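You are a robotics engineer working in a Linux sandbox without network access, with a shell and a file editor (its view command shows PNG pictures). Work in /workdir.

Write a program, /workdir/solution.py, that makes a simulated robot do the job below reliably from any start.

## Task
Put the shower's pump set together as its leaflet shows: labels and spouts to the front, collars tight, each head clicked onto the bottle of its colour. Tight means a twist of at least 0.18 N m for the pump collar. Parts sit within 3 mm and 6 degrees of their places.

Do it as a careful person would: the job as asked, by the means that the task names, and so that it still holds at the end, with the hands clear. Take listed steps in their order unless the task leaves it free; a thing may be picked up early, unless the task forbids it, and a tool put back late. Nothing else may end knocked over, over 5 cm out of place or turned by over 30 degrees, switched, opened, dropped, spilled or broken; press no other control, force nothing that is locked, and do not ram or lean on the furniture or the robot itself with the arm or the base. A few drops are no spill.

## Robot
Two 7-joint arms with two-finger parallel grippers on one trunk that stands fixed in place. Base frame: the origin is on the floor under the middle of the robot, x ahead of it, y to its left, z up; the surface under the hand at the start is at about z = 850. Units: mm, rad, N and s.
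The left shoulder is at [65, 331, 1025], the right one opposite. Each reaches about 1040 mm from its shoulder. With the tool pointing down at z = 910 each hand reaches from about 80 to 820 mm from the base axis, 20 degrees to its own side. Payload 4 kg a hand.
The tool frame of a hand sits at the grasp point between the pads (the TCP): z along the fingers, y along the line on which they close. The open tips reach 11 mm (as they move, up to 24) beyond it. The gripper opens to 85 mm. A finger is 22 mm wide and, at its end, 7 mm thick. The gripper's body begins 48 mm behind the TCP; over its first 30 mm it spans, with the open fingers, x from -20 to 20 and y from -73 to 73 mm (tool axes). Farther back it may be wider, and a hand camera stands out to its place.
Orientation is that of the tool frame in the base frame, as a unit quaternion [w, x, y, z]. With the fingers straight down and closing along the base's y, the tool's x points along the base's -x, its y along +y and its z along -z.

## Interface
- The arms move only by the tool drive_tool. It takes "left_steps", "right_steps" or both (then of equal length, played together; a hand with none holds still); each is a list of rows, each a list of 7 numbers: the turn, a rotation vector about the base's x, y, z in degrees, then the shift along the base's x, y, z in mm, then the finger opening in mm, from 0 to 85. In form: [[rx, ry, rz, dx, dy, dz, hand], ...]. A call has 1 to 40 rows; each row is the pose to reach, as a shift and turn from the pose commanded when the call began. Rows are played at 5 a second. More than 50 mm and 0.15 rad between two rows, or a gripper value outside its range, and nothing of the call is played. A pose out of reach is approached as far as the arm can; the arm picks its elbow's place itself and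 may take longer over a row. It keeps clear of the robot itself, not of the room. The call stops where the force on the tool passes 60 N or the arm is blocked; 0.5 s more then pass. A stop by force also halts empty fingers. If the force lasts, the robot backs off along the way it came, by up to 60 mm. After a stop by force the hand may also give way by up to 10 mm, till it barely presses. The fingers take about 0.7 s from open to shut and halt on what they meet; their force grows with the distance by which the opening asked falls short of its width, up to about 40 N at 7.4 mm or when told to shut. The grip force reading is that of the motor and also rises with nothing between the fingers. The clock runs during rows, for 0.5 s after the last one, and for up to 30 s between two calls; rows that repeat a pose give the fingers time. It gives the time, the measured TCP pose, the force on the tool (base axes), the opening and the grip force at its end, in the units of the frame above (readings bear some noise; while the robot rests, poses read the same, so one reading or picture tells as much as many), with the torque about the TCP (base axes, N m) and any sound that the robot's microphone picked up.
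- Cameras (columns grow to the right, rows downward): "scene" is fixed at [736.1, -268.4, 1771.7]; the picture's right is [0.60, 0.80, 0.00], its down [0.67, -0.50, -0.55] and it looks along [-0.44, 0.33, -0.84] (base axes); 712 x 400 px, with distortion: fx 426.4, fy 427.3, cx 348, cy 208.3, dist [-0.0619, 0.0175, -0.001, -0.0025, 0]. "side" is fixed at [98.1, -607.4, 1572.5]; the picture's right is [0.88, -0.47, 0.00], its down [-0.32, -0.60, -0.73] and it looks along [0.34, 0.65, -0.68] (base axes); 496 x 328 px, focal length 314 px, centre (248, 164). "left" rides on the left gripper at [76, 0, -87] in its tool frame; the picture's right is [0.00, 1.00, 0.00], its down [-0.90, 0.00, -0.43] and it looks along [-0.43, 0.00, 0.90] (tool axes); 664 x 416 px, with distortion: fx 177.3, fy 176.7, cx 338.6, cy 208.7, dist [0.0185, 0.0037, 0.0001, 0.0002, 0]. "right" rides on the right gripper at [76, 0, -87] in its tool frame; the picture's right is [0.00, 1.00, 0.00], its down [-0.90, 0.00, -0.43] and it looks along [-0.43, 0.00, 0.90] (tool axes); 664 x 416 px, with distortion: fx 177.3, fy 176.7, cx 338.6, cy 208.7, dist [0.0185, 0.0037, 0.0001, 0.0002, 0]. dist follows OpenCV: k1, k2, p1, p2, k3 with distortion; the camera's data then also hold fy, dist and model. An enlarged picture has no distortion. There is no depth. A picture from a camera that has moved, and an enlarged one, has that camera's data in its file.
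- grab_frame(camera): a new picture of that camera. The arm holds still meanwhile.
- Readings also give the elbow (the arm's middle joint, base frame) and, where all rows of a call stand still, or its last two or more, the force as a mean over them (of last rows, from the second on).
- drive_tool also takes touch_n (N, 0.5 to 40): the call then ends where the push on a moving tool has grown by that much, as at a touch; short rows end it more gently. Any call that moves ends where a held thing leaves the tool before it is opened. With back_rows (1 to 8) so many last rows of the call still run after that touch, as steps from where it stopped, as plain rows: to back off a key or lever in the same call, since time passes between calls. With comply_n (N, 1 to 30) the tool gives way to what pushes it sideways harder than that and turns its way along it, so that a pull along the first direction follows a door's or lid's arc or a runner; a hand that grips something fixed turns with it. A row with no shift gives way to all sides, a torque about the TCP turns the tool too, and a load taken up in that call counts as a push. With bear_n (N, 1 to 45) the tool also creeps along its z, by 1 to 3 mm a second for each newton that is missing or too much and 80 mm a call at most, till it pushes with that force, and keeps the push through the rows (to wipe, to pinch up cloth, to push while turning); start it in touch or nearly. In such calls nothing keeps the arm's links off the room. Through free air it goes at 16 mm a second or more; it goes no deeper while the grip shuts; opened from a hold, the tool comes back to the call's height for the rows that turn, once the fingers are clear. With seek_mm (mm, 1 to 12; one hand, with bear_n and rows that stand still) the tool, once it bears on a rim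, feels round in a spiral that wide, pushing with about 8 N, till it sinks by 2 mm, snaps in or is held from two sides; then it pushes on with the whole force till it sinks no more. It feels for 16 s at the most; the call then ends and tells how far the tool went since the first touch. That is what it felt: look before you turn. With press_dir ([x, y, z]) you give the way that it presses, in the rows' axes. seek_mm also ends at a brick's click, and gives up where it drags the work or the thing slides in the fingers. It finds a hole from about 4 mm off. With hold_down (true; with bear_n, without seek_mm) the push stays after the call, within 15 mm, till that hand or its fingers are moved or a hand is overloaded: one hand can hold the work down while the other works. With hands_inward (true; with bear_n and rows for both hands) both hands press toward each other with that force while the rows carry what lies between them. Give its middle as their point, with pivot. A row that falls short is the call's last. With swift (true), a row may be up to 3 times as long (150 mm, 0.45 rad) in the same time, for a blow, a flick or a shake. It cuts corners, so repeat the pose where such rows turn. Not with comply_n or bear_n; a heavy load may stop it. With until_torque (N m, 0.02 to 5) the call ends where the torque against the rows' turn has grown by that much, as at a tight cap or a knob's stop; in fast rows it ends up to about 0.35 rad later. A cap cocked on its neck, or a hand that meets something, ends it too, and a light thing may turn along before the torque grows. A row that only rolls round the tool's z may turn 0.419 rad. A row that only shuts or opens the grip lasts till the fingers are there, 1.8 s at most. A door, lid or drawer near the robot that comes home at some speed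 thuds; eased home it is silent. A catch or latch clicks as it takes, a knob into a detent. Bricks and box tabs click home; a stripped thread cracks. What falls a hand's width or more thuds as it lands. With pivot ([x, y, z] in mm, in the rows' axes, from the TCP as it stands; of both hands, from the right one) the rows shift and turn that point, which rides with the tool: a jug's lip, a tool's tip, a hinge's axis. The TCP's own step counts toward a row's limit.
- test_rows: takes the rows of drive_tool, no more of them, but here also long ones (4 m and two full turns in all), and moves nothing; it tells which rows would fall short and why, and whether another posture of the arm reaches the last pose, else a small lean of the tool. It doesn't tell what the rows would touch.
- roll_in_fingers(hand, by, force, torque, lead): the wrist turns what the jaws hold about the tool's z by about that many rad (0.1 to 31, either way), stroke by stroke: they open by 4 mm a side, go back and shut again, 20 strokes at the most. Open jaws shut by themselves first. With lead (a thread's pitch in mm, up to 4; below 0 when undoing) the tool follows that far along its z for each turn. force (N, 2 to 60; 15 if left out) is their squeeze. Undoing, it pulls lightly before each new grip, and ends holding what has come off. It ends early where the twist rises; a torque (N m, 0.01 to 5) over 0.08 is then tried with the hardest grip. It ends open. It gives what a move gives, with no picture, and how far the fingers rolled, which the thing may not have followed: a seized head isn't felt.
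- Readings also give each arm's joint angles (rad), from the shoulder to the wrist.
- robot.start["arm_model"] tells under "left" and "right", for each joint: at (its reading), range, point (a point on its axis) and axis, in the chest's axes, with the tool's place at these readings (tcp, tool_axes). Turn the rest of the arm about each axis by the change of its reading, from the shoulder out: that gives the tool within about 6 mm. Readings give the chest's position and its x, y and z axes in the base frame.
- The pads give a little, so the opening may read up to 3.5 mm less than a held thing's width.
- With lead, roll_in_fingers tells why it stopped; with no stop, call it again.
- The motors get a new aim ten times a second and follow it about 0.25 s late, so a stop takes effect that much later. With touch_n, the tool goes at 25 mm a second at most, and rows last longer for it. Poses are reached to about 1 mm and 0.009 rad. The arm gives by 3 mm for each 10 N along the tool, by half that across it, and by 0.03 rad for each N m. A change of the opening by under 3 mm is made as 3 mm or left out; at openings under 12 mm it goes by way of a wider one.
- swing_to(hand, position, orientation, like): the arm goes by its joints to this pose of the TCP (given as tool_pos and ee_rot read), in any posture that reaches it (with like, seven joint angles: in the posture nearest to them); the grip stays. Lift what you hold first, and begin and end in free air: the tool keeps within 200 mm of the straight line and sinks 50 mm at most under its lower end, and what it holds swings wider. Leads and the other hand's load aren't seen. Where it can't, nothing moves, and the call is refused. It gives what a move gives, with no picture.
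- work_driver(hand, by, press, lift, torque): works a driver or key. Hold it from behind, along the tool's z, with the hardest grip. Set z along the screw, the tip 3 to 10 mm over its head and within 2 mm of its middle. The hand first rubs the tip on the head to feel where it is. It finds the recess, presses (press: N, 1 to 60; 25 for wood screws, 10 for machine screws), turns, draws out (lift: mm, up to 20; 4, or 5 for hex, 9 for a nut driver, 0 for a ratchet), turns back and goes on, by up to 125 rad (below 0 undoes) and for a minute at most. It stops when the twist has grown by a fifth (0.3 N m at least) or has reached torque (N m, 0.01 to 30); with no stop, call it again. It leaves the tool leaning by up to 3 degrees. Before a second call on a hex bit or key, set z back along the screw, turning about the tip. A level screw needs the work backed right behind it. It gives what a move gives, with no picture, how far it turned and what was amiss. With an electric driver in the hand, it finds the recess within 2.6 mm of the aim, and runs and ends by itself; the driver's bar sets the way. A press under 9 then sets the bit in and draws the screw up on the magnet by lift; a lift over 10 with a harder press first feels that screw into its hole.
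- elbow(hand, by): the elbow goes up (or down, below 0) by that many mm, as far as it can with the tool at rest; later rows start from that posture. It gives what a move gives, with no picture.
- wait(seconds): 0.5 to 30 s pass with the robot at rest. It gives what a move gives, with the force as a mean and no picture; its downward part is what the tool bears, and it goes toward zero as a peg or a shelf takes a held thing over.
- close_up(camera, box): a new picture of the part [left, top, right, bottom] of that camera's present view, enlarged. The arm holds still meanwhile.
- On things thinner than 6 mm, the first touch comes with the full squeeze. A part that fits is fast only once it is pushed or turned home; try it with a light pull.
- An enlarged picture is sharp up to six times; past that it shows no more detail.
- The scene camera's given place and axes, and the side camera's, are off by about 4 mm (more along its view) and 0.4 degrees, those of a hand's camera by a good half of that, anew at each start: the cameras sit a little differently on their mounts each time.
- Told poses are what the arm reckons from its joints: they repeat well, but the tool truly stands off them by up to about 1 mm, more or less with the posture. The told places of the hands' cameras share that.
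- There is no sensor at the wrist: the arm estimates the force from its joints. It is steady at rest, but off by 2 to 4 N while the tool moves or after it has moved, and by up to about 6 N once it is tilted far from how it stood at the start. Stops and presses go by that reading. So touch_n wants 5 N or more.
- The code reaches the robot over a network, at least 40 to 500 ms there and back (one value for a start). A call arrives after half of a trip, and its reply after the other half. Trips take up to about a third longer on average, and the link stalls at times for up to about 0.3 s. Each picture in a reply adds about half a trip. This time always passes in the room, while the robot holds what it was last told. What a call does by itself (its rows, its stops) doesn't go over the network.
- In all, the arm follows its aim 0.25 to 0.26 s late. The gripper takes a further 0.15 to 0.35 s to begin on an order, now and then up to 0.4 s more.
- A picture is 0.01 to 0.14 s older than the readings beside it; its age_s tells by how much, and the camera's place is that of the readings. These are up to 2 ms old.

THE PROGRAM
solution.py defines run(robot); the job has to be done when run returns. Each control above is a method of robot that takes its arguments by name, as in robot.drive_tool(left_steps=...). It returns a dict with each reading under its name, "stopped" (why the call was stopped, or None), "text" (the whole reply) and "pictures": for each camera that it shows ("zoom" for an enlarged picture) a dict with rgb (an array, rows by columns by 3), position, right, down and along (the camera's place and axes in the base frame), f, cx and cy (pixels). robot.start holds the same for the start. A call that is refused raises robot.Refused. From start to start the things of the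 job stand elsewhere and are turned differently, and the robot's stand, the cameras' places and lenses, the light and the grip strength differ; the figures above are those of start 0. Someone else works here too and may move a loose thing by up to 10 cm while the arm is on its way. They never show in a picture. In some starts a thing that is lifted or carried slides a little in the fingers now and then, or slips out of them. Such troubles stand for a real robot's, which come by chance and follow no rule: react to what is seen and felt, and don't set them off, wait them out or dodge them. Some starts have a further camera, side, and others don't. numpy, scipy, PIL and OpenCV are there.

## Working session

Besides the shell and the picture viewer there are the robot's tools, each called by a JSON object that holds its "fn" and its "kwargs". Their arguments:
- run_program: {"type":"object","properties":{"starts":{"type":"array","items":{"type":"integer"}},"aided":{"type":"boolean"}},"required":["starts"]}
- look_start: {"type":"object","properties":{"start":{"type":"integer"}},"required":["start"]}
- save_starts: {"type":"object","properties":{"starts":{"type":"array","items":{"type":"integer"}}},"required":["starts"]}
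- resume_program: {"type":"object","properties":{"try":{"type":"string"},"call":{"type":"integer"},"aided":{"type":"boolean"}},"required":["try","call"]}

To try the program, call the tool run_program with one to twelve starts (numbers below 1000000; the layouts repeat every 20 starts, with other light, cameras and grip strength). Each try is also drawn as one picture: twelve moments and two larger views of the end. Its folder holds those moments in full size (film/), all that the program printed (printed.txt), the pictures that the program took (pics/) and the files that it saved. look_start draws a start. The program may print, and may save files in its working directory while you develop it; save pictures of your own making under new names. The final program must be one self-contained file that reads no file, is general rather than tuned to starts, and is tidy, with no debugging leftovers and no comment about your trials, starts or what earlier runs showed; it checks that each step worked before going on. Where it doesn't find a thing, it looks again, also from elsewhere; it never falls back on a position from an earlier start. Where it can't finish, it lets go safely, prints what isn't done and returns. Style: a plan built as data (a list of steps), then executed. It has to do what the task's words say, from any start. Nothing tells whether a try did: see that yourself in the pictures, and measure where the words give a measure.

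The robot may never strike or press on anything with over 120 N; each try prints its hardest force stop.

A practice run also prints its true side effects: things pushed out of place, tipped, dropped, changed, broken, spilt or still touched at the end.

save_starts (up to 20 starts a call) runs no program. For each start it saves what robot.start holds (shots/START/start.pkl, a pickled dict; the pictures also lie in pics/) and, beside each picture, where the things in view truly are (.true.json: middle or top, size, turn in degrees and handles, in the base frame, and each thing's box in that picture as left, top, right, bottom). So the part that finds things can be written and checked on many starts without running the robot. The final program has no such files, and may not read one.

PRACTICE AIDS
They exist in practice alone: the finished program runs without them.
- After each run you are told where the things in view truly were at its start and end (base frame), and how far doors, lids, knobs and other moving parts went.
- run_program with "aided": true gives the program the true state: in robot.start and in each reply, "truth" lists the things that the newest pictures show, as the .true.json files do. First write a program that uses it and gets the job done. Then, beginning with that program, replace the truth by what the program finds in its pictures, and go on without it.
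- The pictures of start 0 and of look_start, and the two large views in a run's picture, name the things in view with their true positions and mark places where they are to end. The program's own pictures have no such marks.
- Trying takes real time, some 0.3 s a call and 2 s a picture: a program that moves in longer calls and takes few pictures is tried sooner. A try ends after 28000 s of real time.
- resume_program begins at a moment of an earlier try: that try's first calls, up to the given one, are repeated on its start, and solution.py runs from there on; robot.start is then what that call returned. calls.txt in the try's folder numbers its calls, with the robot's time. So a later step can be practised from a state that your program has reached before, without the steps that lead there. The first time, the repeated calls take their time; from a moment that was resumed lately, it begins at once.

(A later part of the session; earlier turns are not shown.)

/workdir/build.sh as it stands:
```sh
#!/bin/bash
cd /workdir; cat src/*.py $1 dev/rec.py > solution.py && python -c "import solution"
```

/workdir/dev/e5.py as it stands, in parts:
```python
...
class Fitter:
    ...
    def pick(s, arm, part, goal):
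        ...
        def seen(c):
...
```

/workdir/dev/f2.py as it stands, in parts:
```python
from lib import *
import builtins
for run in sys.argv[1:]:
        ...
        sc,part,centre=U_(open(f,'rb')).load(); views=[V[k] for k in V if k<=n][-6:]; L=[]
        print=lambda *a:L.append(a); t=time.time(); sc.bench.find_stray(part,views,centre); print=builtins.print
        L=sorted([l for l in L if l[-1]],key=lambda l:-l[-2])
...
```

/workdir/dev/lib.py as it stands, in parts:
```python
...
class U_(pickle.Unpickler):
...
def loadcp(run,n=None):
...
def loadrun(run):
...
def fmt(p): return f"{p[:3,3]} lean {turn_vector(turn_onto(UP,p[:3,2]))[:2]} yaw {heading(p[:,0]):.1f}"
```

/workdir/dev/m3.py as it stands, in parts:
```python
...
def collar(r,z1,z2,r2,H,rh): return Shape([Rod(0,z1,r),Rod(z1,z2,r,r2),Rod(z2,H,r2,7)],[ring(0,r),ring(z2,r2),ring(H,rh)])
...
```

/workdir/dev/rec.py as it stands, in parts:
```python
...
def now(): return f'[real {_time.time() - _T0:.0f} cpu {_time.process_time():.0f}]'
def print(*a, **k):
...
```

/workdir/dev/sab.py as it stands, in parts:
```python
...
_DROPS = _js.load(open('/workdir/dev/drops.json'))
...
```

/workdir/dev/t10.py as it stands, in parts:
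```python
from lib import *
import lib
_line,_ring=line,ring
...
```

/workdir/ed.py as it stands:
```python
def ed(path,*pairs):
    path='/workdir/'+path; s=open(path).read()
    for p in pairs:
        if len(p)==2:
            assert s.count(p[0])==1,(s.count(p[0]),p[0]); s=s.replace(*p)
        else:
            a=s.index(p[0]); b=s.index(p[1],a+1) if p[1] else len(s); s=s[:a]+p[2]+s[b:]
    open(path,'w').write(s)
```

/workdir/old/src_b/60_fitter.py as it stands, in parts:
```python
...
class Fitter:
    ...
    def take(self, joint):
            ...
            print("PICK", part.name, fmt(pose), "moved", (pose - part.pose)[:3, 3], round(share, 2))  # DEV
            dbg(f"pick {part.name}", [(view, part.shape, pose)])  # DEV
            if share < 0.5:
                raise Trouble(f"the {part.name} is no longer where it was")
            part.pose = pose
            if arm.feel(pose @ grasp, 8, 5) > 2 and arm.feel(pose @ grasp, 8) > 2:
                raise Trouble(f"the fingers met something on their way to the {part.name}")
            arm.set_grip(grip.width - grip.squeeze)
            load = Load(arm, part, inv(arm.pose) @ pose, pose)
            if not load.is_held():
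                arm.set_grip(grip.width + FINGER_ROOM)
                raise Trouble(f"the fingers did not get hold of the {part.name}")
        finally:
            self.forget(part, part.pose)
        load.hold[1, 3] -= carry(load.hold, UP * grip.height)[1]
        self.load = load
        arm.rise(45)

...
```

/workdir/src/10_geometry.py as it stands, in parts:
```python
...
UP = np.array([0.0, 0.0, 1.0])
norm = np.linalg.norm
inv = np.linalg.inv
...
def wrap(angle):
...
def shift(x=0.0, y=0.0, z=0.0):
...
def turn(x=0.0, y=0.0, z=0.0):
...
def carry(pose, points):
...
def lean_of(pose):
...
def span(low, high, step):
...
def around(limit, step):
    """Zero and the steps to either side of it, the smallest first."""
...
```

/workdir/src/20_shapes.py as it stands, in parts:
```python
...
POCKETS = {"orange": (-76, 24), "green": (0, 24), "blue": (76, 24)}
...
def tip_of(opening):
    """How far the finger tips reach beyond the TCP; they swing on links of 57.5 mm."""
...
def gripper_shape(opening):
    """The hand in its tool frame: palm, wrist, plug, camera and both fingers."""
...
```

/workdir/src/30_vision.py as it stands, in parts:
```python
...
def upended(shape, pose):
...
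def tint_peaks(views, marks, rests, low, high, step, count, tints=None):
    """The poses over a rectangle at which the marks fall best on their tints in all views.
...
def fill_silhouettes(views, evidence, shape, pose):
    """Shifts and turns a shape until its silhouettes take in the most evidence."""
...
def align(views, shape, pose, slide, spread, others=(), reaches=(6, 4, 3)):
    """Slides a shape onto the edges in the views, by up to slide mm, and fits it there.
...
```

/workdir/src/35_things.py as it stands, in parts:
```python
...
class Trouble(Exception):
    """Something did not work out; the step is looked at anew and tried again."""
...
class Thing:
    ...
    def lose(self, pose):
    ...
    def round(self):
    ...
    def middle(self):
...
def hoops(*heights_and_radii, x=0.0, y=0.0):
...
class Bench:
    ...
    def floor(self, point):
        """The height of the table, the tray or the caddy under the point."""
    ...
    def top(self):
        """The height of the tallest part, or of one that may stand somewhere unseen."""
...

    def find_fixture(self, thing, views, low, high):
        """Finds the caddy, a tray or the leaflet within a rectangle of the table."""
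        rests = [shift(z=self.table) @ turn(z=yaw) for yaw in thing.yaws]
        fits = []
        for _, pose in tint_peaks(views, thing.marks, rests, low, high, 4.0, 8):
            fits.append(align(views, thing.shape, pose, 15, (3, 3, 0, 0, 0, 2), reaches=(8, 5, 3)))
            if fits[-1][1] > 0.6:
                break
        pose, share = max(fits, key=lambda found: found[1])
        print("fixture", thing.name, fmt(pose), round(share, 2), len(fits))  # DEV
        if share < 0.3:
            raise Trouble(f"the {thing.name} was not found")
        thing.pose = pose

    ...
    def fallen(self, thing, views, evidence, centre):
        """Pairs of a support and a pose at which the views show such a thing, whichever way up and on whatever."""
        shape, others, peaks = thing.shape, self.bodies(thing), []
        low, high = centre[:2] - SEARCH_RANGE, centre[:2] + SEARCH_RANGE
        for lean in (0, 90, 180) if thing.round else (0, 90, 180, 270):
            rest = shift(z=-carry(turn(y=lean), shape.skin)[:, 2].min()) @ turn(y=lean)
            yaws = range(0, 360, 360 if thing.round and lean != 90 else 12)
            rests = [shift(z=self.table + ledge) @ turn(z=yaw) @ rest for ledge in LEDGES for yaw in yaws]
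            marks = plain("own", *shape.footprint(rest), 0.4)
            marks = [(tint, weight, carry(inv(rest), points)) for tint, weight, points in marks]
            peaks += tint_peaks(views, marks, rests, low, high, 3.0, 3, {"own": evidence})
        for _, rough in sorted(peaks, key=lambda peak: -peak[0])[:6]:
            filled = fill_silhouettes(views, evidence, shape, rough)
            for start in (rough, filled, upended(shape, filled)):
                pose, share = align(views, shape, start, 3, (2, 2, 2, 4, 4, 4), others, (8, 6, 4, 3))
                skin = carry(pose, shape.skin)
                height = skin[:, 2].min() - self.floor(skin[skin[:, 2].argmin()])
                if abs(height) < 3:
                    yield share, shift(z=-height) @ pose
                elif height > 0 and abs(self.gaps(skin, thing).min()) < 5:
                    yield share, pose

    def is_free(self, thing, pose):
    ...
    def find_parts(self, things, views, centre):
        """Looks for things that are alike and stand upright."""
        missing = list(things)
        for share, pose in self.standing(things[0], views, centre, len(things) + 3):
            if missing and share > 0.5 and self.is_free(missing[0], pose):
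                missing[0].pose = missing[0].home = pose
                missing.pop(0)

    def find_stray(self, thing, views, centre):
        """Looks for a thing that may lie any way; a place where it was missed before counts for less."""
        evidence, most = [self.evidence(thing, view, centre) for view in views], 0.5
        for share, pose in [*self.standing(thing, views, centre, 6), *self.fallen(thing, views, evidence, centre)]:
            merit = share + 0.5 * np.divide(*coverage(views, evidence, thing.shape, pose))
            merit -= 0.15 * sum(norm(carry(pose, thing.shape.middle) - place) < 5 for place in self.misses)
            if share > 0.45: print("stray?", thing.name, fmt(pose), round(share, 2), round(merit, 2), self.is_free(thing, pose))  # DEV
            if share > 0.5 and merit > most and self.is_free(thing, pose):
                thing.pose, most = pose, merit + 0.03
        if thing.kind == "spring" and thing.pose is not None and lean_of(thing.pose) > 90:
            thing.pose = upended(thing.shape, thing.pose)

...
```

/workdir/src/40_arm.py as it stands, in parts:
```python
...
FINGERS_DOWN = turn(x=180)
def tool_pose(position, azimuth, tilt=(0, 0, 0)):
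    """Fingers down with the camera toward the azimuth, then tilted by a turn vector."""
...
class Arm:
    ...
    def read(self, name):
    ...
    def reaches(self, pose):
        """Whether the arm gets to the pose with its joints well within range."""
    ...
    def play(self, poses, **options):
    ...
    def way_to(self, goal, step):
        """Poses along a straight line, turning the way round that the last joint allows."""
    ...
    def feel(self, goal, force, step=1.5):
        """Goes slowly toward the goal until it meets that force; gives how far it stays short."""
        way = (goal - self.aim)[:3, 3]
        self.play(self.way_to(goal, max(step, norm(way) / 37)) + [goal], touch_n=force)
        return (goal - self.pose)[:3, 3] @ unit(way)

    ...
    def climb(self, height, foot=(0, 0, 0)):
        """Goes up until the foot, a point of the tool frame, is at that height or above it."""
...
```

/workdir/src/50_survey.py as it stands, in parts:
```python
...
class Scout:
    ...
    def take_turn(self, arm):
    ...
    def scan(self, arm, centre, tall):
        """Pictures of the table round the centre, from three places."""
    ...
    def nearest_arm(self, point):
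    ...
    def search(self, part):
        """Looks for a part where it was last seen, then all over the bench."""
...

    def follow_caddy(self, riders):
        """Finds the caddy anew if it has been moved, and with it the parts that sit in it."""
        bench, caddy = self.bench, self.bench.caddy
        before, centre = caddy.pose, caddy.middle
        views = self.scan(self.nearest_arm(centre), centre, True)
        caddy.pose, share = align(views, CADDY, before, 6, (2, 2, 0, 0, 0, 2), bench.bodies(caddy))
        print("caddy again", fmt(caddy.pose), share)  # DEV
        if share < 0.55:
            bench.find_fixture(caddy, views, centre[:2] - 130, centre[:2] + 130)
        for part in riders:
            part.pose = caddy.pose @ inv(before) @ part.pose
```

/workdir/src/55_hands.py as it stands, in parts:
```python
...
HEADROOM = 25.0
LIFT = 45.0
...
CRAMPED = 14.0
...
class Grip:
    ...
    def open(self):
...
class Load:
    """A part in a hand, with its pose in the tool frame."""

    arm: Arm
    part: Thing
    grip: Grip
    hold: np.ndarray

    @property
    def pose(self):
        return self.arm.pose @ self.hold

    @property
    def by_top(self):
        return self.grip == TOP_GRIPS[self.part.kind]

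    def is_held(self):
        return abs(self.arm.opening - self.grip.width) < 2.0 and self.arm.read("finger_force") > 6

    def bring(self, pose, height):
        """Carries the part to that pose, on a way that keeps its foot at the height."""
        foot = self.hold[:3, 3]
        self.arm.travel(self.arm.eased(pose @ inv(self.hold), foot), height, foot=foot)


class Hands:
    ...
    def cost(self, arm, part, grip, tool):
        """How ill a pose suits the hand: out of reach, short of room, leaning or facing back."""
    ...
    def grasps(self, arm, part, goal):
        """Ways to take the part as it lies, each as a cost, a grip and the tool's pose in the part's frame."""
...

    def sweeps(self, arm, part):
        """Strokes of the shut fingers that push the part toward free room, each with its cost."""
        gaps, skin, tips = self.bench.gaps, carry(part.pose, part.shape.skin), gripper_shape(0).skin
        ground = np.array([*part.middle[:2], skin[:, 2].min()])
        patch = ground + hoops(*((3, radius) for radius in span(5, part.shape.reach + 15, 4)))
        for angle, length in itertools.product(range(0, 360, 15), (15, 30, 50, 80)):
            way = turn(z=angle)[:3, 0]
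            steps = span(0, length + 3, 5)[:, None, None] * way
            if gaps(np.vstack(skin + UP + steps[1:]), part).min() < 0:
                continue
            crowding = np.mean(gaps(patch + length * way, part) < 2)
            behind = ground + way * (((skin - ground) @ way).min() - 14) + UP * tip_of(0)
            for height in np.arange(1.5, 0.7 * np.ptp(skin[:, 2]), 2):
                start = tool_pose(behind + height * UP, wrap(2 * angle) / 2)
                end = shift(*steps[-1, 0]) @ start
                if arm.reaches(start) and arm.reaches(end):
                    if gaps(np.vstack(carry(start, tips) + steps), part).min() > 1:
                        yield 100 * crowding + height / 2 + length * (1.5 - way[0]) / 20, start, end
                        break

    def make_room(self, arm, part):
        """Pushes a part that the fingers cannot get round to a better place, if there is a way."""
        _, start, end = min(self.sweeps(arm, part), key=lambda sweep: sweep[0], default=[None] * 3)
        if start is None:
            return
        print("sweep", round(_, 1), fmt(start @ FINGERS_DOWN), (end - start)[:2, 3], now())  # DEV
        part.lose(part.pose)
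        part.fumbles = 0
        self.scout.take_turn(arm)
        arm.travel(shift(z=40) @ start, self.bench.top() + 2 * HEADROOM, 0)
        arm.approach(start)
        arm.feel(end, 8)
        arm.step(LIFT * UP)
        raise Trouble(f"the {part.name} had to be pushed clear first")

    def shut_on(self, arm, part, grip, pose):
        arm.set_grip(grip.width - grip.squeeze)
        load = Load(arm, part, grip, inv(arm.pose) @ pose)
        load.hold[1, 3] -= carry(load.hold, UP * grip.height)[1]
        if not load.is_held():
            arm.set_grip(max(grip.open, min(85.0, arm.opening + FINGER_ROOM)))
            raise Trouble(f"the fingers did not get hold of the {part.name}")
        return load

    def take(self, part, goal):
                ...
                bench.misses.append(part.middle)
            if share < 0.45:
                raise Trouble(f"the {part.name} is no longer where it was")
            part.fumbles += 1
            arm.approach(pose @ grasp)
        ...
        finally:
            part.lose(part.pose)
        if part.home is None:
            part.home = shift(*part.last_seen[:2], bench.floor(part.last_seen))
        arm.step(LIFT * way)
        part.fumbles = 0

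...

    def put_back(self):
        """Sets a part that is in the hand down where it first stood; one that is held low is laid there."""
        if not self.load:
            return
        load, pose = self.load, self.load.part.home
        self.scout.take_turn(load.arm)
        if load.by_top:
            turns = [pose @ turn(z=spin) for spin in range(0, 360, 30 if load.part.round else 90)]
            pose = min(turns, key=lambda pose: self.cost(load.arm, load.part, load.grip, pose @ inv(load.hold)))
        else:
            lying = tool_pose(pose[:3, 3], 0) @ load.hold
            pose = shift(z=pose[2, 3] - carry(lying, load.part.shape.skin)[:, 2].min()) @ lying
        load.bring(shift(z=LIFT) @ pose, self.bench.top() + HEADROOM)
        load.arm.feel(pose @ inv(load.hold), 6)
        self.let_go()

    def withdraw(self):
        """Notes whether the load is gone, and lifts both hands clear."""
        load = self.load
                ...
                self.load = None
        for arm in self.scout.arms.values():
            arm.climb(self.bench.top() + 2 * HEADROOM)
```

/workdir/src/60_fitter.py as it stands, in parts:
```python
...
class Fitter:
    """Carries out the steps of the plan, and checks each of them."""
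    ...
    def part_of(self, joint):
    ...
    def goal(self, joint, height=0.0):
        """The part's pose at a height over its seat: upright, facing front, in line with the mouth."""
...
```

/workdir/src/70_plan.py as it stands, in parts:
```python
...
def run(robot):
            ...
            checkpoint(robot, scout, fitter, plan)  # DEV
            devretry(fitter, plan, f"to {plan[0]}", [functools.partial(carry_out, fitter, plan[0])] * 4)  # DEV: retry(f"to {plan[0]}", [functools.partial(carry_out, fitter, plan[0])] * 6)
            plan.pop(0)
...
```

```bash
cd /workdir
python - <<'E'
from ed import ed
ed('src/35_things.py',
('        for _, rough in sorted(peaks','                skin = carry','''        level, free = (2, 2, 0, 0, 0, 4), (2, 2, 2, 4, 4, 4)
        for _, rough in sorted(peaks, key=lambda peak: -peak[0])[:5]:
            filled = fill_silhouettes(views, evidence, shape, rough)
            flat = shift(z=self.floor(rough[:3, 3]) - carry(rough, shape.skin)[:, 2].min()) @ rough
            starts = [(flat, level), (upended(shape, flat), level), (rough, free)]
            for start, spread in [*starts, (filled, free), (upended(shape, filled), free)]:
                pose, share = align(views, shape, start, 3 + shape.reach / 10, spread, others, (8, 6, 4, 3))
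'''),
('for view in views], 0.5\n','for view in views], 0.7\n'),
('if share > 0.5 and merit > most','if share > 0.4 and merit > most'),
('if share > 0.45: print("stray?"','if share > 0.4 and merit > 0.6 and self.is_free(thing, pose): print("stray?"'),
('if missing and share > 0.5 and','if missing and share > 0.42 and'))
ed('src/40_arm.py',('''        self.play(self.way_to(goal, max(step, norm(way) / 37)) + [goal], touch_n=force)
''','''        reply = self.play(self.way_to(goal, max(step, norm(way) / 37)) + [goal], touch_n=force)
        if "left the tool" in str(reply["stopped"]):
            raise Trouble(f"the {self.side} hand has lost what it held")
'''))
ed('dev/f2.py',('print=lambda *a:L.append(a);','lib.print=lambda *a:L.append(a);'),('; print=builtins.print',''),('import builtins','import lib'),('L[:5]','L[:1]+L[3::4][:3]'))
E
cd dev; python f2.py 025_start4:118,127,136,430,443 > /tmp/a.txt & python f2.py 024_start2:170,247,532,570 025_start4:246,264,351,546,703 >/tmp/b.txt; wait; cat /tmp/a.txt /tmp/b.txt | cut -c1-200
```

```text
118 blue bottle 39s [447.93   7.07 876.37] lean [-89.47  -9.72] yaw 96.2 [(0.82, 1.16, '447[-89.4'), (0.72, 1.01, '437[89.47')]
127 blue bottle 42s [437.29 103.94 876.37] lean [89.46  9.82] yaw -83.7 [(0.74, 1.05, '437[89.46'), (0.47, 0.78, '436[89.48')]
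136 blue bottle 17s [447.67   7.36 876.37] lean [-89.44  -9.99] yaw 96.4 [(0.78, 0.95, '447[-89.4'), (0.77, 0.94, '446[-90.7')]
430 collar 8s False []
443 collar 9s [ 351.91 -298.4   871.25] lean [-87.23 -22.17] yaw 104.3 [(0.77, 1.22, ' 35[-87.2'), (0.6, 0.98, ' 34[84.98'), (0.43, 0.82, ' 34[0. 0.'), (0.49, 0.76, ' 39[-63.6')]
170 barrel 10s [392.63  32.83 854.89] lean [-11.4   85.21] yaw 89.3 [(0.82, 1.22, '392[-11.4'), (0.72, 1.07, '391[-11.9')]
247 spring 12s [ 330.21 -312.35  855.01] lean [0. 0.] yaw 5.3 [(0.59, 0.99, ' 33[0. 0.'), (0.58, 0.98, ' 33[ 0. -'), (0.56, 0.95, ' 33[ 122.'), (0.52, 0.92, ' 33[-0.  ')]
532 green head 13s [ 445.77 -305.48  866.38] lean [77.18 45.98] yaw 29.8 [(0.78, 1.21, ' 44[77.05'), (0.69, 1.05, ' 44[75.17'), (0.62, 0.84, ' 45[-79.2'), (0.51, 0.82, ' 45[-1.88')]
570 green head 14s [ 442.36 -307.15  866.39] lean [74.89 49.05] yaw 30.1 [(0.77, 1.05, ' 44[74.72'), (0.74, 0.98, ' 44[76.01'), (0.6, 0.67, ' 45[-78.6'), (0.44, 0.62, ' 44[174.6')]
246 spring 18s [ 433.24 -220.86  856.37] lean [-89.96  -2.57] yaw 91.6 [(0.52, 0.95, ' 43[-93.5'), (0.5, 0.93, ' 43[-96.6'), (0.48, 0.91, ' 43[89.99'), (0.42, 0.72, '587[0.02 ')]
264 spring 15s [ 443.17 -196.94  856.18] lean [85.42 24.67] yaw 20.0 [(0.53, 0.94, ' 44[-87.5'), (0.51, 0.92, ' 44[83.52'), (0.49, 0.9, ' 44[87.5 '), (0.41, 0.72, ' 44[ 0.03')]
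351 piston 12s [ 356.22 -208.4   857.02] lean [-92.53   8.17] yaw 172.7 [(0.79, 1.24, ' 35[-92.5'), (0.8, 1.23, ' 35[-92.5'), (0.56, 0.9, ' 35[88.71')]
546 orange head 13s [ 428.67 -141.63  884.62] lean [-136.52 -116.36] yaw 9.6 [(0.91, 1.05, ' 42[-136.'), (0.87, 1.01, ' 42[ -13.'), (0.61, 0.74, ' 42[-5.75')]
703 funnel 17s [357.45  82.71 854.33] lean [-59.4   26.82] yaw 122.5 [(0.8, 1.06, '357[-59.4')]
```

```bash
cd /workdir && python - <<'E'
from ed import ed
ed('src/55_hands.py',
('''    """A part in a hand, with its pose in the tool frame."""''','''    """A part in a hand, with its pose in the tool frame and the pose from which it was taken."""'''),
('    hold: np.ndarray\n','    hold: np.ndarray\n    origin: np.ndarray\n'),
('inv(arm.pose) @ pose)\n','inv(arm.pose) @ pose, pose)\n'),
('    def put_back','        load.bring(shift(z=LIFT)','''    def put_back(self):
        """Sets the part in the hand down where it first stood or, if it is held low, where it lay."""
        if not self.load:
            return
        load, pose = self.load, self.load.origin
        self.scout.take_turn(load.arm)
        if load.by_top:
            turns = [load.part.home @ turn(z=spin) for spin in range(0, 360, 30 if load.part.round else 90)]
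            pose = min(turns, key=lambda pose: self.cost(load.arm, load.part, load.grip, pose @ inv(load.hold)))
'''),
('''        for arm in self.scout.arms.values():
            arm.climb(self.bench.top() + 2 * HEADROOM)''','''        for arm in self.scout.arms.values():
            arm.climb(self.bench.top() + 2 * HEADROOM)
        if self.load and not self.load.by_top:
            self.put_back()'''),
('"""Notes whether the load is gone, and lifts both hands clear."""','"""After trouble: notes whether the load is gone, lifts both hands clear, and lays a lying part back."""'))
ed('src/70_plan.py',('plan[0])] * 4)  # DEV','plan[0])] * 7)  # DEV'),('plan[0])] * 6)','plan[0])] * 12)'))
E
cat >> dev/sab.py <<'E'
_fetch = Fitter.fetch
def _sab_fetch(self, joint):
    _fetch(self, joint)
    if _DROPS.get('caddy') == str(joint):
        del _DROPS['caddy']
        for t in [self.bench.caddy, *self.seated]: t.pose = shift(25, -30) @ t.pose
Fitter.fetch = _sab_fetch
E
echo '{"caddy":"the barrel of the green bottle","blue bottle":[[0.4,50,250]],"spring":[[0.2,60,160]],"piston":[[0.3,60,170]],"collar":[[0.4,90,200]],"orange head":[[0.3,90,170]],"green head":[[0.4,70,140]],"blue head":[[0.2,100,210]]}' > dev/drops.json
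./build.sh dev/sab.py
```

```text
(no output)
```

{"fn": "run_program", "kwargs": {"starts": [9], "aided": true}}

```text
start 9: the program ran to its end; ended at 2625 s after 1258 calls; force stops 0; side effects: none; picture: runs/026_start9/film.png
truly, at the start (base frame, mm): shower caddy base middle [381.0, -3.0, 872.0], turned 78.0 degrees; pump barrel middle [351.0, 199.0, 910.0], turned -90.0 degrees; pump spring middle [243.0, -181.0, 861.0], turned 167.0 degrees; pump piston middle [322.0, -389.0, 877.0], turned 67.0 degrees; empty shampoo bottle middle [439.0, 303.0, 912.0], turned 99.0 degrees; pump barrel middle [350.0, 261.0, 910.0], turned -90.0 degrees; pump spring middle [287.0, -346.0, 866.0], turned -35.0 degrees; pump piston middle [216.0, -350.0, 872.0], turned -1.0 degrees; empty conditioner bottle middle [432.0, 376.0, 912.0], turned -90.0 degrees; pump barrel middle [351.0, 324.0, 910.0], turned -90.0 degrees; pump spring middle [461.0, -427.0, 866.0], turned 161.0 degrees; pump piston middle [296.0, -401.0, 877.0], turned -171.0 degrees; empty body wash bottle middle [432.0, 204.0, 912.0], turned -90.0 degrees; refill funnel middle [205.0, 194.0, 878.0], turned -83.0 degrees; bottle brush middle [272.0, 310.0, 908.0], turned -90.0 degrees; pump collar middle [369.0, -243.0, 865.0], turned -88.0 degrees
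truly, at the end (base frame, mm): shower caddy base middle [381.0, -3.0, 872.0], turned 78.0 degrees; pump barrel middle [435.0, 186.0, 863.0], turned 43.0 degrees; pump spring middle [243.0, -181.0, 861.0], turned 167.0 degrees; pump piston middle [323.0, -389.0, 877.0], turned 67.0 degrees; empty shampoo bottle middle [342.0, -72.0, 925.0], turned 78.0 degrees; pump barrel middle [341.0, -73.0, 929.0], turned -84.0 degrees; pump spring middle [287.0, -346.0, 866.0], turned -35.0 degrees; pump piston middle [216.0, -350.0, 872.0], turned -1.0 degrees; empty conditioner bottle middle [357.0, 1.0, 925.0], turned 78.0 degrees; pump barrel middle [319.0, 77.0, 858.0], turned -22.0 degrees; pump spring middle [431.0, -322.0, 861.0], turned -116.0 degrees; pump piston middle [296.0, -401.0, 877.0], turned -171.0 degrees; empty body wash bottle middle [373.0, 76.0, 925.0], turned 78.0 degrees; refill funnel middle [205.0, 194.0, 878.0], turned -79.0 degrees; bottle brush middle [272.0, 310.0, 908.0], turned -81.0 degrees; pump collar middle [369.0, -243.0, 865.0], turned -88.0 degrees
sert the barrel of the green bottle: the green bottle does not show where it was
#473 to insert the barrel of the green bottle: the green bottle does not show where it was
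#473 gave up to insert the barrel of the green bottle
#500 to insert the barrel of the blue bottle: the blue bottle does not show where it was
#537 to insert the barrel of the blue bottle: the blue bottle does not show where it was
#553 to insert the barrel of the blue bottle: the left hand met something on its way
#571 to insert the barrel of the blue bottle: the left hand met something on its way
#589 to insert the barrel of the blue bottle: the left hand met something on its way
#603 to insert the barrel of the blue bottle: the barrel is no longer where it was
#639 to insert the barrel of the blue bottle: the blue bottle does not show where it was
#639 gave up to insert the barrel of the blue bottle
#651 to insert the spring of the orange bottle: FORCED DROP lean 40
#678 to insert the spring of the orange bottle: the right hand met something on its way
#695 to insert the spring of the orange bottle: the right hand met something on its way
#712 to insert the spring of the orange bottle: the right hand met something on its way
#729 to insert the spring of the orange bottle: the right hand met something on its way
#746 to insert the spring of the orange bottle: the right hand met something on its way
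#774 to insert the spring of the orange bottle: the right hand met something on its way
#774 gave up to insert the spring of the orange bottle
#782 to insert the brush: the brush is no longer where it was
#818 to insert the brush: the caddy does not show where it was
#854 to insert the brush: the caddy does not show where it was
#893 to insert the brush: the caddy does not show where it was
#929 to insert the brush: the caddy does not show where it was
#965 to insert the brush: the caddy does not show where it was
#1004 to insert the brush: the caddy does not show where it was
#1004 gave up to insert the brush
#1033 to insert the funnel: the caddy does not show where it was
#1072 to insert the funnel: the caddy does not show where it was
#1109 to insert the funnel: the caddy does not show where it was
#1146 to insert the funnel: the caddy does not show where it was
#1183 to insert the funnel: the caddy does not show where it was
#1220 to insert the funnel: the caddy does not show where it was
#1257 to insert the funnel: the caddy does not show where it was
#1257 gave up to insert the funnel
```

```bash
cd /workdir; grep 'FOUND\|sweep\|^pass\|^to \|fixture\|calib\|caddy again\|INSP\|MEAS barrel' runs/026_start9/out.txt | cut -c1-150 | head -34
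```

```text
fixture caddy [380.21  -1.23 850.  ] lean [0. 0.] yaw 77.4 0.77 1
calibrated left [381.66  -2.17 849.96] 0.9372178865308367 0.9797761525530033 [ 77.11   1.1  -91.14]
calibrated right [381.05  -3.49 850.99] 0.92366452226499 0.9804657472074018 [ 77.85   0.01 -83.68]
fixture tray [351.17 290.46 850.47] lean [0. 0.] yaw -0.2 0.69 1
fixture tray [ 358.24 -329.86  850.47] lean [0. 0.] yaw 1.8 0.63 1
fixture leaflet [518.22  -9.79 850.47] lean [0. 0.] yaw -0.1 0.87 1
INSP orange bottle [ 0.6   0.64 -0.91] lean [-0.21 -0.45] yaw -0.6 top [-0.28  1.05] 0.78
INSP green bottle [-0.8   1.03 -0.81] lean [0.56 0.01] yaw 0.8 top [-0.79 -0.09] 0.8
to insert the blue bottle: FORCED DROP lean 50
FOUND blue bottle [435.69 156.57 876.96] lean [-59.39  54.83] yaw 61.0
pass 2.1 [  0.     0.   124.53] lean [-0.  0.] yaw -45.0 [ 370.     31.82 1148.65] lean [45.  0.] yaw -69.2 [real 295 cpu 66]
to insert the blue bottle: the blue bottle had to be stood up
FOUND blue bottle [426.16 207.24 855.45] lean [-0.01 -0.09] yaw -89.0
INSP blue bottle [-0.49  0.13 -0.78] lean [-0.1  -0.14] yaw -0.3 top [-0.77  0.32] 0.78
MEAS barrel hold [ 0.19 -0.04 -0.05] [ 0.5  -0.22 -0.  ] base [ 1.06 -0.63  0.06] off [-1.08 -0.09 -0.8 ] [0.84 0.72 0.8  0.78]
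MEAS barrel hold [-0.2  -0.01  0.47] [-0.02 -0.04 -0.  ] base [-0.23  0.58 -0.2 ] off [-0.7  -0.02 -0.78] [0.8  0.71 0.82 0.78]
INSP barrel [-0.24  1.77 -0.62] lean [ 0.68 -0.31] yaw -0.0 top [-0.82  0.47] 0.71
MEAS barrel hold [-0.05 -0.03  0.2 ] [ 0.   -0.03  0.  ] base [-3.83  3.56  0.  ] off [-1.12 -0.39 -0.07] [0.82 0.72 0.22 0.22]
caddy again [400.22 -26.85 850.47] lean [-0.21 -0.3 ] yaw 81.9 0.1236542630536317
fixture caddy [387.08  -3.69 850.47] lean [0. 0.] yaw -102.1 0.34 8
to insert the barrel of the green bottle: the green bottle does not show where it was
FOUND barrel [349.84 325.19 855.54] lean [-0.12  1.6 ] yaw -0.0
MEAS barrel hold [-0.13 -0.03  0.43] [ 0.4 -0.5  0. ] base [-2.18 -1.75  0.11] off [-0.6  -0.31 -0.46] [0.8  0.74 0.26 0.24]
caddy again [380.26  -3.7  850.47] lean [0. 0.] yaw -102.3 0.3499247722372826
fixture caddy [380.33  -3.63 850.47] lean [0. 0.] yaw -102.3 0.34 8
to insert the barrel of the green bottle: the green bottle does not show where it was
FOUND barrel [351.44 324.66 855.55] lean [0.05 0.74] yaw 0.0
MEAS barrel hold [-0.07 -0.03  0.23] [ 0.25 -0.26  0.  ] base [3.16 3.57 0.28] off [-0.51 -0.15  0.23] [0.83 0.66 0.24 0.23]
caddy again [380.5   -3.28 850.47] lean [0. 0.] yaw -102.2 0.34837647958654544
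fixture caddy [380.55  -3.25 850.47] lean [0. 0.] yaw -102.3 0.34 8
to insert the barrel of the green bottle: the green bottle does not show where it was
FOUND barrel [350.12 325.12 855.49] lean [0.   1.62] yaw 0.0
MEAS barrel hold [-0.27 -0.02  0.17] [-0.08  0.51  0.  ] base [3.04 3.05 0.25] off [-0.77  0.05  0.33] [0.79 0.45 0.23 0.24]
caddy again [380.43  -3.79 850.47] lean [0. 0.] yaw -102.3 0.36104815879221924
```

```bash
cd /workdir && awk '/# 546 /,/# 553 /' runs/026_start9/out.txt | grep -v 'pic \|slide?\|stray' | cut -c1-170; echo; awk '/# 651 /,/# 775 /' runs/026_start9/out.txt | grep  'FOUND\|grasp\|PICK\|touch\|sweep' | cut -c1-170 | head -24;  rm -f v/*.png; python mont.py v/a.png 2 0 0.8 runs/026_start9/d05[45]*pick* $(ls runs/026_start9/d06[6-9]*pick* | head -1)
```

```text
FOUND barrel [350.74 200.95 855.5 ] lean [-0.5   0.44] yaw -0.0
grasp left 4.4 109.1 [  0.     0.   123.64] lean [-0.  0.] yaw 0.0
   # 548 drive l  t 1139.5 [351.3, 201.2, 1036.3] F [0.1, -0.1, 7.2] Tz 0.14 op 38.4 1.3 j7 -0.353 
   # 549 drive l  t 1140.5 [351.8, 201.1, 1020.5] F [1.1, 0.3, 9.8] Tz 0.25 op 39.6 2.0 j7 -0.333 
PICK barrel [350.3  200.73 855.52] lean [-1.42 -0.52] yaw -0.1 moved [-0.44 -0.22  0.02] 0.71
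   # 551 drive l {'touch_n': 8} t 1142.1 [352.2, 200.6, 1022.0] F [0.4, -1.3, 7.8] Tz 0.23 op 39.1 1.5 j7 -0.335 stopped in row 3 (left hand): touch
   # 552 drive l {'touch_n': 8} t 1143.7 [352.6, 200.4, 1021.5] F [-0.4, -1.7, 6.0] Tz 0.2 op 39.6 1.2 j7 -0.333 stopped in row 5 (left hand): touch
   # 553 drive l  t 1144.7 [352.8, 202.3, 1035.2] F [-1.3, -1.0, 4.4] Tz 0.18 op 38.0 0.8 j7 -0.342 

FOUND spring [ 420.47 -318.29  861.32] lean [34.31 83.2 ] yaw -22.4
grasp right 38.1 -3.5 [-19.4   0.   -3.5] lean [ -0. -90.] yaw 63.4
PICK spring [ 420.56 -316.85  861.32] lean [38.43 81.38] yaw 157.9 moved [0.08 1.45 0.  ] 0.67
   # 676 drive r {'touch_n': 8} t 1379.0 [416.4, -316.0, 894.7] F [0.8, -1.3, 0.7] Tz 0.08 op 21.2 0.1 j7 -0.45 stopped in row 8 (right hand): touch
   # 677 drive r {'touch_n': 8} t 1380.4 [415.8, -315.3, 893.8] F [0.0, -0.4, 2.7] Tz 0.03 op 21.2 0.0 j7 -0.478 stopped in row 4 (right hand): touch
FOUND spring [ 422.1  -318.24  861.25] lean [36.75 81.66] yaw 64.6
grasp right 38.1 -3.5 [-18.11   6.95  -3.5 ] lean [-32.25 -84.02] yaw 42.4
PICK spring [ 420.87 -317.02  861.25] lean [37.93 81.13] yaw 63.8 moved [-1.23  1.22  0.  ] 0.68
   # 693 drive r {'touch_n': 8} t 1413.9 [417.1, -315.8, 894.6] F [2.5, -0.3, 1.1] Tz 0.27 op 22.1 0.2 j7 -0.429 stopped in row 8 (right hand): touch
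   # 694 drive r {'touch_n': 8} t 1415.2 [417.6, -316.1, 894.1] F [2.9, -1.0, 0.1] Tz -0.01 op 22.1 0.1 j7 -0.436 stopped in row 3 (right hand): touch
FOUND spring [ 441.5  -326.84  861.22] lean [-35.32 -78.22] yaw 62.5
grasp right 43.0 -3.5 [ 11.89 -15.33  -3.5 ] lean [71.1  55.18] yaw 161.5
PICK spring [ 443.06 -327.7   861.21] lean [-36.44 -77.7 ] yaw 61.6 moved [ 1.57 -0.86 -0.  ] 0.68
   # 710 drive r {'touch_n': 8} t 1447.6 [448.7, -330.1, 897.4] F [2.0, 0.0, 0.5] Tz 0.31 op 21.2 0.0 j7 -0.278 stopped in row 7 (right hand): touch
   # 711 drive r {'touch_n': 8} t 1449.0 [448.2, -330.1, 897.4] F [0.9, -0.6, 1.0] Tz 0.16 op 21.2 0.1 j7 -0.283 stopped in row 4 (right hand): touch
FOUND spring [ 422.22 -318.03  861.31] lean [37.59 81.73] yaw -114.1
grasp right 38.2 -3.5 [-19.35  -1.34  -3.5 ] lean [  6.21 -89.79] yaw 67.4
PICK spring [ 420.71 -317.06  861.31] lean [37.72 81.68] yaw -114.3 moved [-1.51  0.97  0.  ] 0.7
   # 727 drive r {'touch_n': 8} t 1482.0 [417.5, -315.7, 894.2] F [0.7, -1.2, -0.1] Tz 0.06 op 21.6 0.0 j7 -0.328 stopped in row 8 (right hand): touch
   # 728 drive r {'touch_n': 8} t 1483.9 [418.4, -316.3, 888.2] F [1.4, -0.5, 1.3] Tz 0.09 op 21.6 0.0 j7 -0.319 stopped in row 6 (right hand): touch
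FOUND spring [ 441.71 -327.1   861.31] lean [-36.11 -81.53] yaw -23.9
grasp right 42.9 -3.5 [19.4 -0.  -3.5] lean [ 0. 90.] yaw -146.3
PICK spring [ 442.72 -327.37  861.31] lean [-38.1  -80.62] yaw -25.3 moved [ 1.   -0.27 -0.  ] 0.72
   # 744 drive r {'touch_n': 8} t 1516.6 [446.5, -328.3, 897.5] F [1.4, -0.8, 0.9] Tz 0.16 op 22.3 0.1 j7 -0.204 stopped in row 8 (right hand): touch
```

View /workdir/v/a.png

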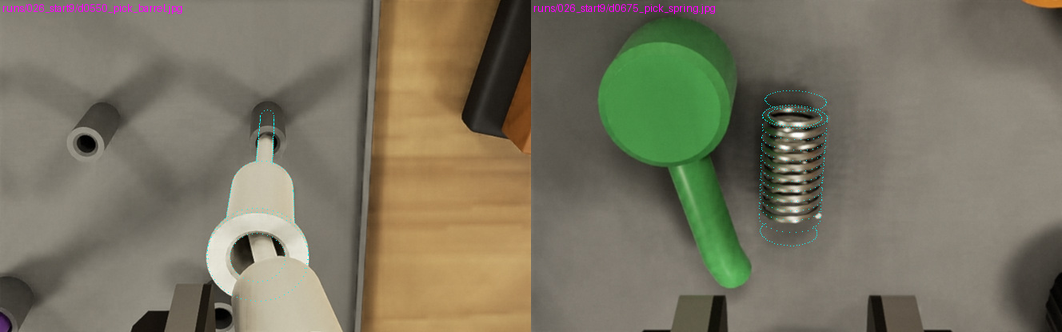

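```bash
cd /workdir && python - <<'E'
from ed import ed
ed('src/55_hands.py',
('    def sweeps(','        part.lose(part.pose)\n        part.fumbles','''    def sweeps(self, arm, part):
        """Starts and ends of strokes by which the shut fingers push the part toward free room, the best first."""
        gaps, skin, tips = self.bench.gaps, carry(part.pose, part.shape.skin), gripper_shape(0).skin
        ground, strokes = np.array([*part.middle[:2], skin[:, 2].min()]), []
        patch = ground + hoops(*((3, radius) for radius in span(5, part.shape.reach + 15, 4)))
        heights = np.arange(1.5, 0.75 * np.ptp(skin[:, 2]), 4.3)[:5]
        for angle, length in itertools.product(range(0, 360, 15), (15, 30, 50, 80)):
            way, side = turn(z=angle)[:3, :2].T
            steps = span(0, length + 5, 5)[:, None, None] * way
            if gaps(np.vstack(skin + UP + steps[1:-1]), part).min() < -0.5:
                continue
            cost = 100 * np.mean(gaps(patch + length * way, part) < 2) + length * (1.5 - way[0]) / 20
            behind = ground + way * (((skin - ground) @ way).min() - 14) + UP * tip_of(0)
            for height, aside, twist in itertools.product(heights, around(12, 4), (0, 90)):
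                if twist or abs(aside) < 10:
                    start = tool_pose(behind + height * UP + aside * side, wrap(2 * (angle + twist)) / 2)
                    strokes.append((cost + height / 2 + abs(aside) + twist / 20, start, steps))
        for _, start, steps in sorted(strokes, key=lambda stroke: stroke[0]):
            end, hand = shift(*steps[-1, 0]) @ start, carry(start, tips)
            paths = (hand[hand[:, 2] < start[2, 3]], np.vstack(hand + steps))
            if all(gaps(path, part).min() > 1 for path in paths) and arm.reaches(start) and arm.reaches(end):
                yield start, end

    def make_room(self, arm, part):
        """Pushes a part that the fingers cannot get round to a better place, if there is a way."""
        start, end = next(self.sweeps(arm, part), (None, None))
        if start is None:
            return
        print("sweep", fmt(start @ FINGERS_DOWN), (end - start)[:2, 3], now())  # DEV
'''),
('''        if part.home is None:
            part.home = shift(*part.last_seen[:2], bench.floor(part.last_seen))
''','''        if lean_of(pose) < 10 and pose[2, 3] < bench.table + 10:
            part.home = pose
        elif part.home is None:
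            part.home = shift(*part.last_seen[:2], bench.floor(part.last_seen))
'''))
ed('src/35_things.py',
('    def find_fixture','            if fits[-1]','''    def find_fixture(self, thing, views, low, high, riders=()):
        """Finds the caddy, a tray or the leaflet within a rectangle; riders are pairs of a part and its pose on it."""
        rests = [shift(z=self.table) @ turn(z=yaw) for yaw in thing.yaws]
        marks, fits = list(thing.marks), []
        for part, place in riders[: len(POCKETS)]:
            marks += [(tint, weight / 2, carry(place, points)) for tint, weight, points in part.marks]
        for _, pose in tint_peaks(views, marks, rests, low, high, 4.0, 8):
            others = [(part.shape, pose @ place) for part, place in riders]
            fits.append(align(views, thing.shape, pose, 15, (3, 3, 0, 0, 0, 2), others, (8, 5, 3)))
'''))
ed('src/50_survey.py',
('    def follow_caddy',None,'''    def follow_caddy(self, parts):
        """Finds the caddy anew, and with it the parts that sit in it."""
        caddy, centre = self.bench.caddy, self.bench.caddy.middle
        riders = [(part, inv(caddy.pose) @ part.pose) for part in parts]
        views = self.scan(self.nearest_arm(centre), centre, True)
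        self.bench.find_fixture(caddy, views, centre[:2] - 130, centre[:2] + 130, riders)
        for part, place in riders:
            part.pose = caddy.pose @ place
'''))
E
cd dev; cat > c1.py <<'E'
from lib import *
run='/workdir/runs/026_start9'; V,B=loadrun(run)
import re
L=open(run+'/out.txt').read().split('\n'); ns=[int(re.search(r'# (\d+)',L[i-1]).group(1)) for i,l in enumerate(L) if l.startswith('caddy again')]
sc,ft,plan=loadcp(run,ns[0]); B=sc.bench; P=B.caddy.pose; riders=[(p,inv(P)@p.pose) for p in ft.seated]; print(fmt(P))
for n in ns[:2]:
    t=time.time(); B.find_fixture(B.caddy,[V[k] for k in V if k<=n][-6:],P[:2,3]-130,P[:2,3]+130,riders); print(time.time()-t)
E
python c1.py
cat > r1.py <<'E'
from lib import *
run='/workdir/runs/'+sys.argv[1]; rng=np.random.default_rng(int(sys.argv[2])); seen=set()
for f in sorted(glob.glob(run+'/cp*')):
    sc,ft,plan=U_(open(f,'rb')).load(); j=plan[0].joint; part=ft.part_of(j)
    if part.kind in seen or part.kind=='bottle': continue
    seen.add(part.kind); B=sc.bench; H=ft.hands; goal=ft.goal(j); home=part.pose; out=[]
    lean={'barrel':85,'piston':92.6,'brush':87,'funnel':65}.get(part.kind,90)
    while len(out)<10:
        fr=rng.uniform(); xy=home[:2,3]*(1-fr)+goal[:2,3]*fr+rng.normal(0,20,2); r=turn(z=rng.uniform(0,360))@turn(y=lean)@turn(z=13)@shift(*-part.shape.middle)
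        p=shift(*xy,B.floor(np.array([*xy,850]))-carry(r,part.shape.skin)[:,2].min())@r
        if B.gaps(carry(p,part.shape.skin),part).min()<-0.1: continue
        part.pose=p; arm=sc.nearest_arm(part.middle); t=time.time(); c=min((w[0] for w in H.grasps(arm,part,goal)),default=np.inf); s=f'{c:.0f}'
        if c>CRAMPED: sw=next(H.sweeps(arm,part),None); s+='S' if sw else f'NONE{xy.round()}'
        out.append(s+(f'({time.time()-t:.0f}s)' if time.time()-t>10 else ''))
    print(part.kind,*out,flush=True)
E
timeout 500 python r1.py 024_start2 1 > /tmp/a.txt & timeout 500 python r1.py 025_start4 2 > /tmp/b.txt; wait; cat /tmp/a.txt /tmp/b.txt
```

```text
[381.26  -2.94 850.47] lean [-0.23 -0.28] yaw 77.8
fixture caddy [381.4   -2.44 850.47] lean [0. 0.] yaw 77.8 0.88 1
1.8995981216430664
fixture caddy [381.2   -3.72 850.47] lean [0. 0.] yaw 77.9 0.86 1
1.932072401046753
barrel 4 4 7 41S 40S 4 6 43S 4 42S
spring 7 43S 39S 6 39S 5 45S 5 6 39S
piston 38S 5 5 6 6 5 5 5 5 39S
collar 0 1 5 4 0 1 1 1 2 0
head 43S 7 16S 4 4 4 4 10 10 4
brush 5 8 4 5 3 3 4 26S 3 5
funnel 40S 39S 39S 6 39S 39S 7 5 5 5
barrel 42S 39S 3 5 5 5 23S 5 9 5
spring 5 39S 7 6 5 10 40S 18S 39S 5
piston 5 5 6 5 8 7 6 7 5 6
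collar 2 0 5 2 2 1 4 1 1 0
head 41S 44S 10 42S 2 10 43S 8 4 7
brush 4 8 7 30S 7 41S 3 29S 5 38S
funnel 39S 43S 32S 24S 42S 39S 43S 5 39S 5
```

```bash
cd /workdir
./build.sh
```

```text
(no output)
```

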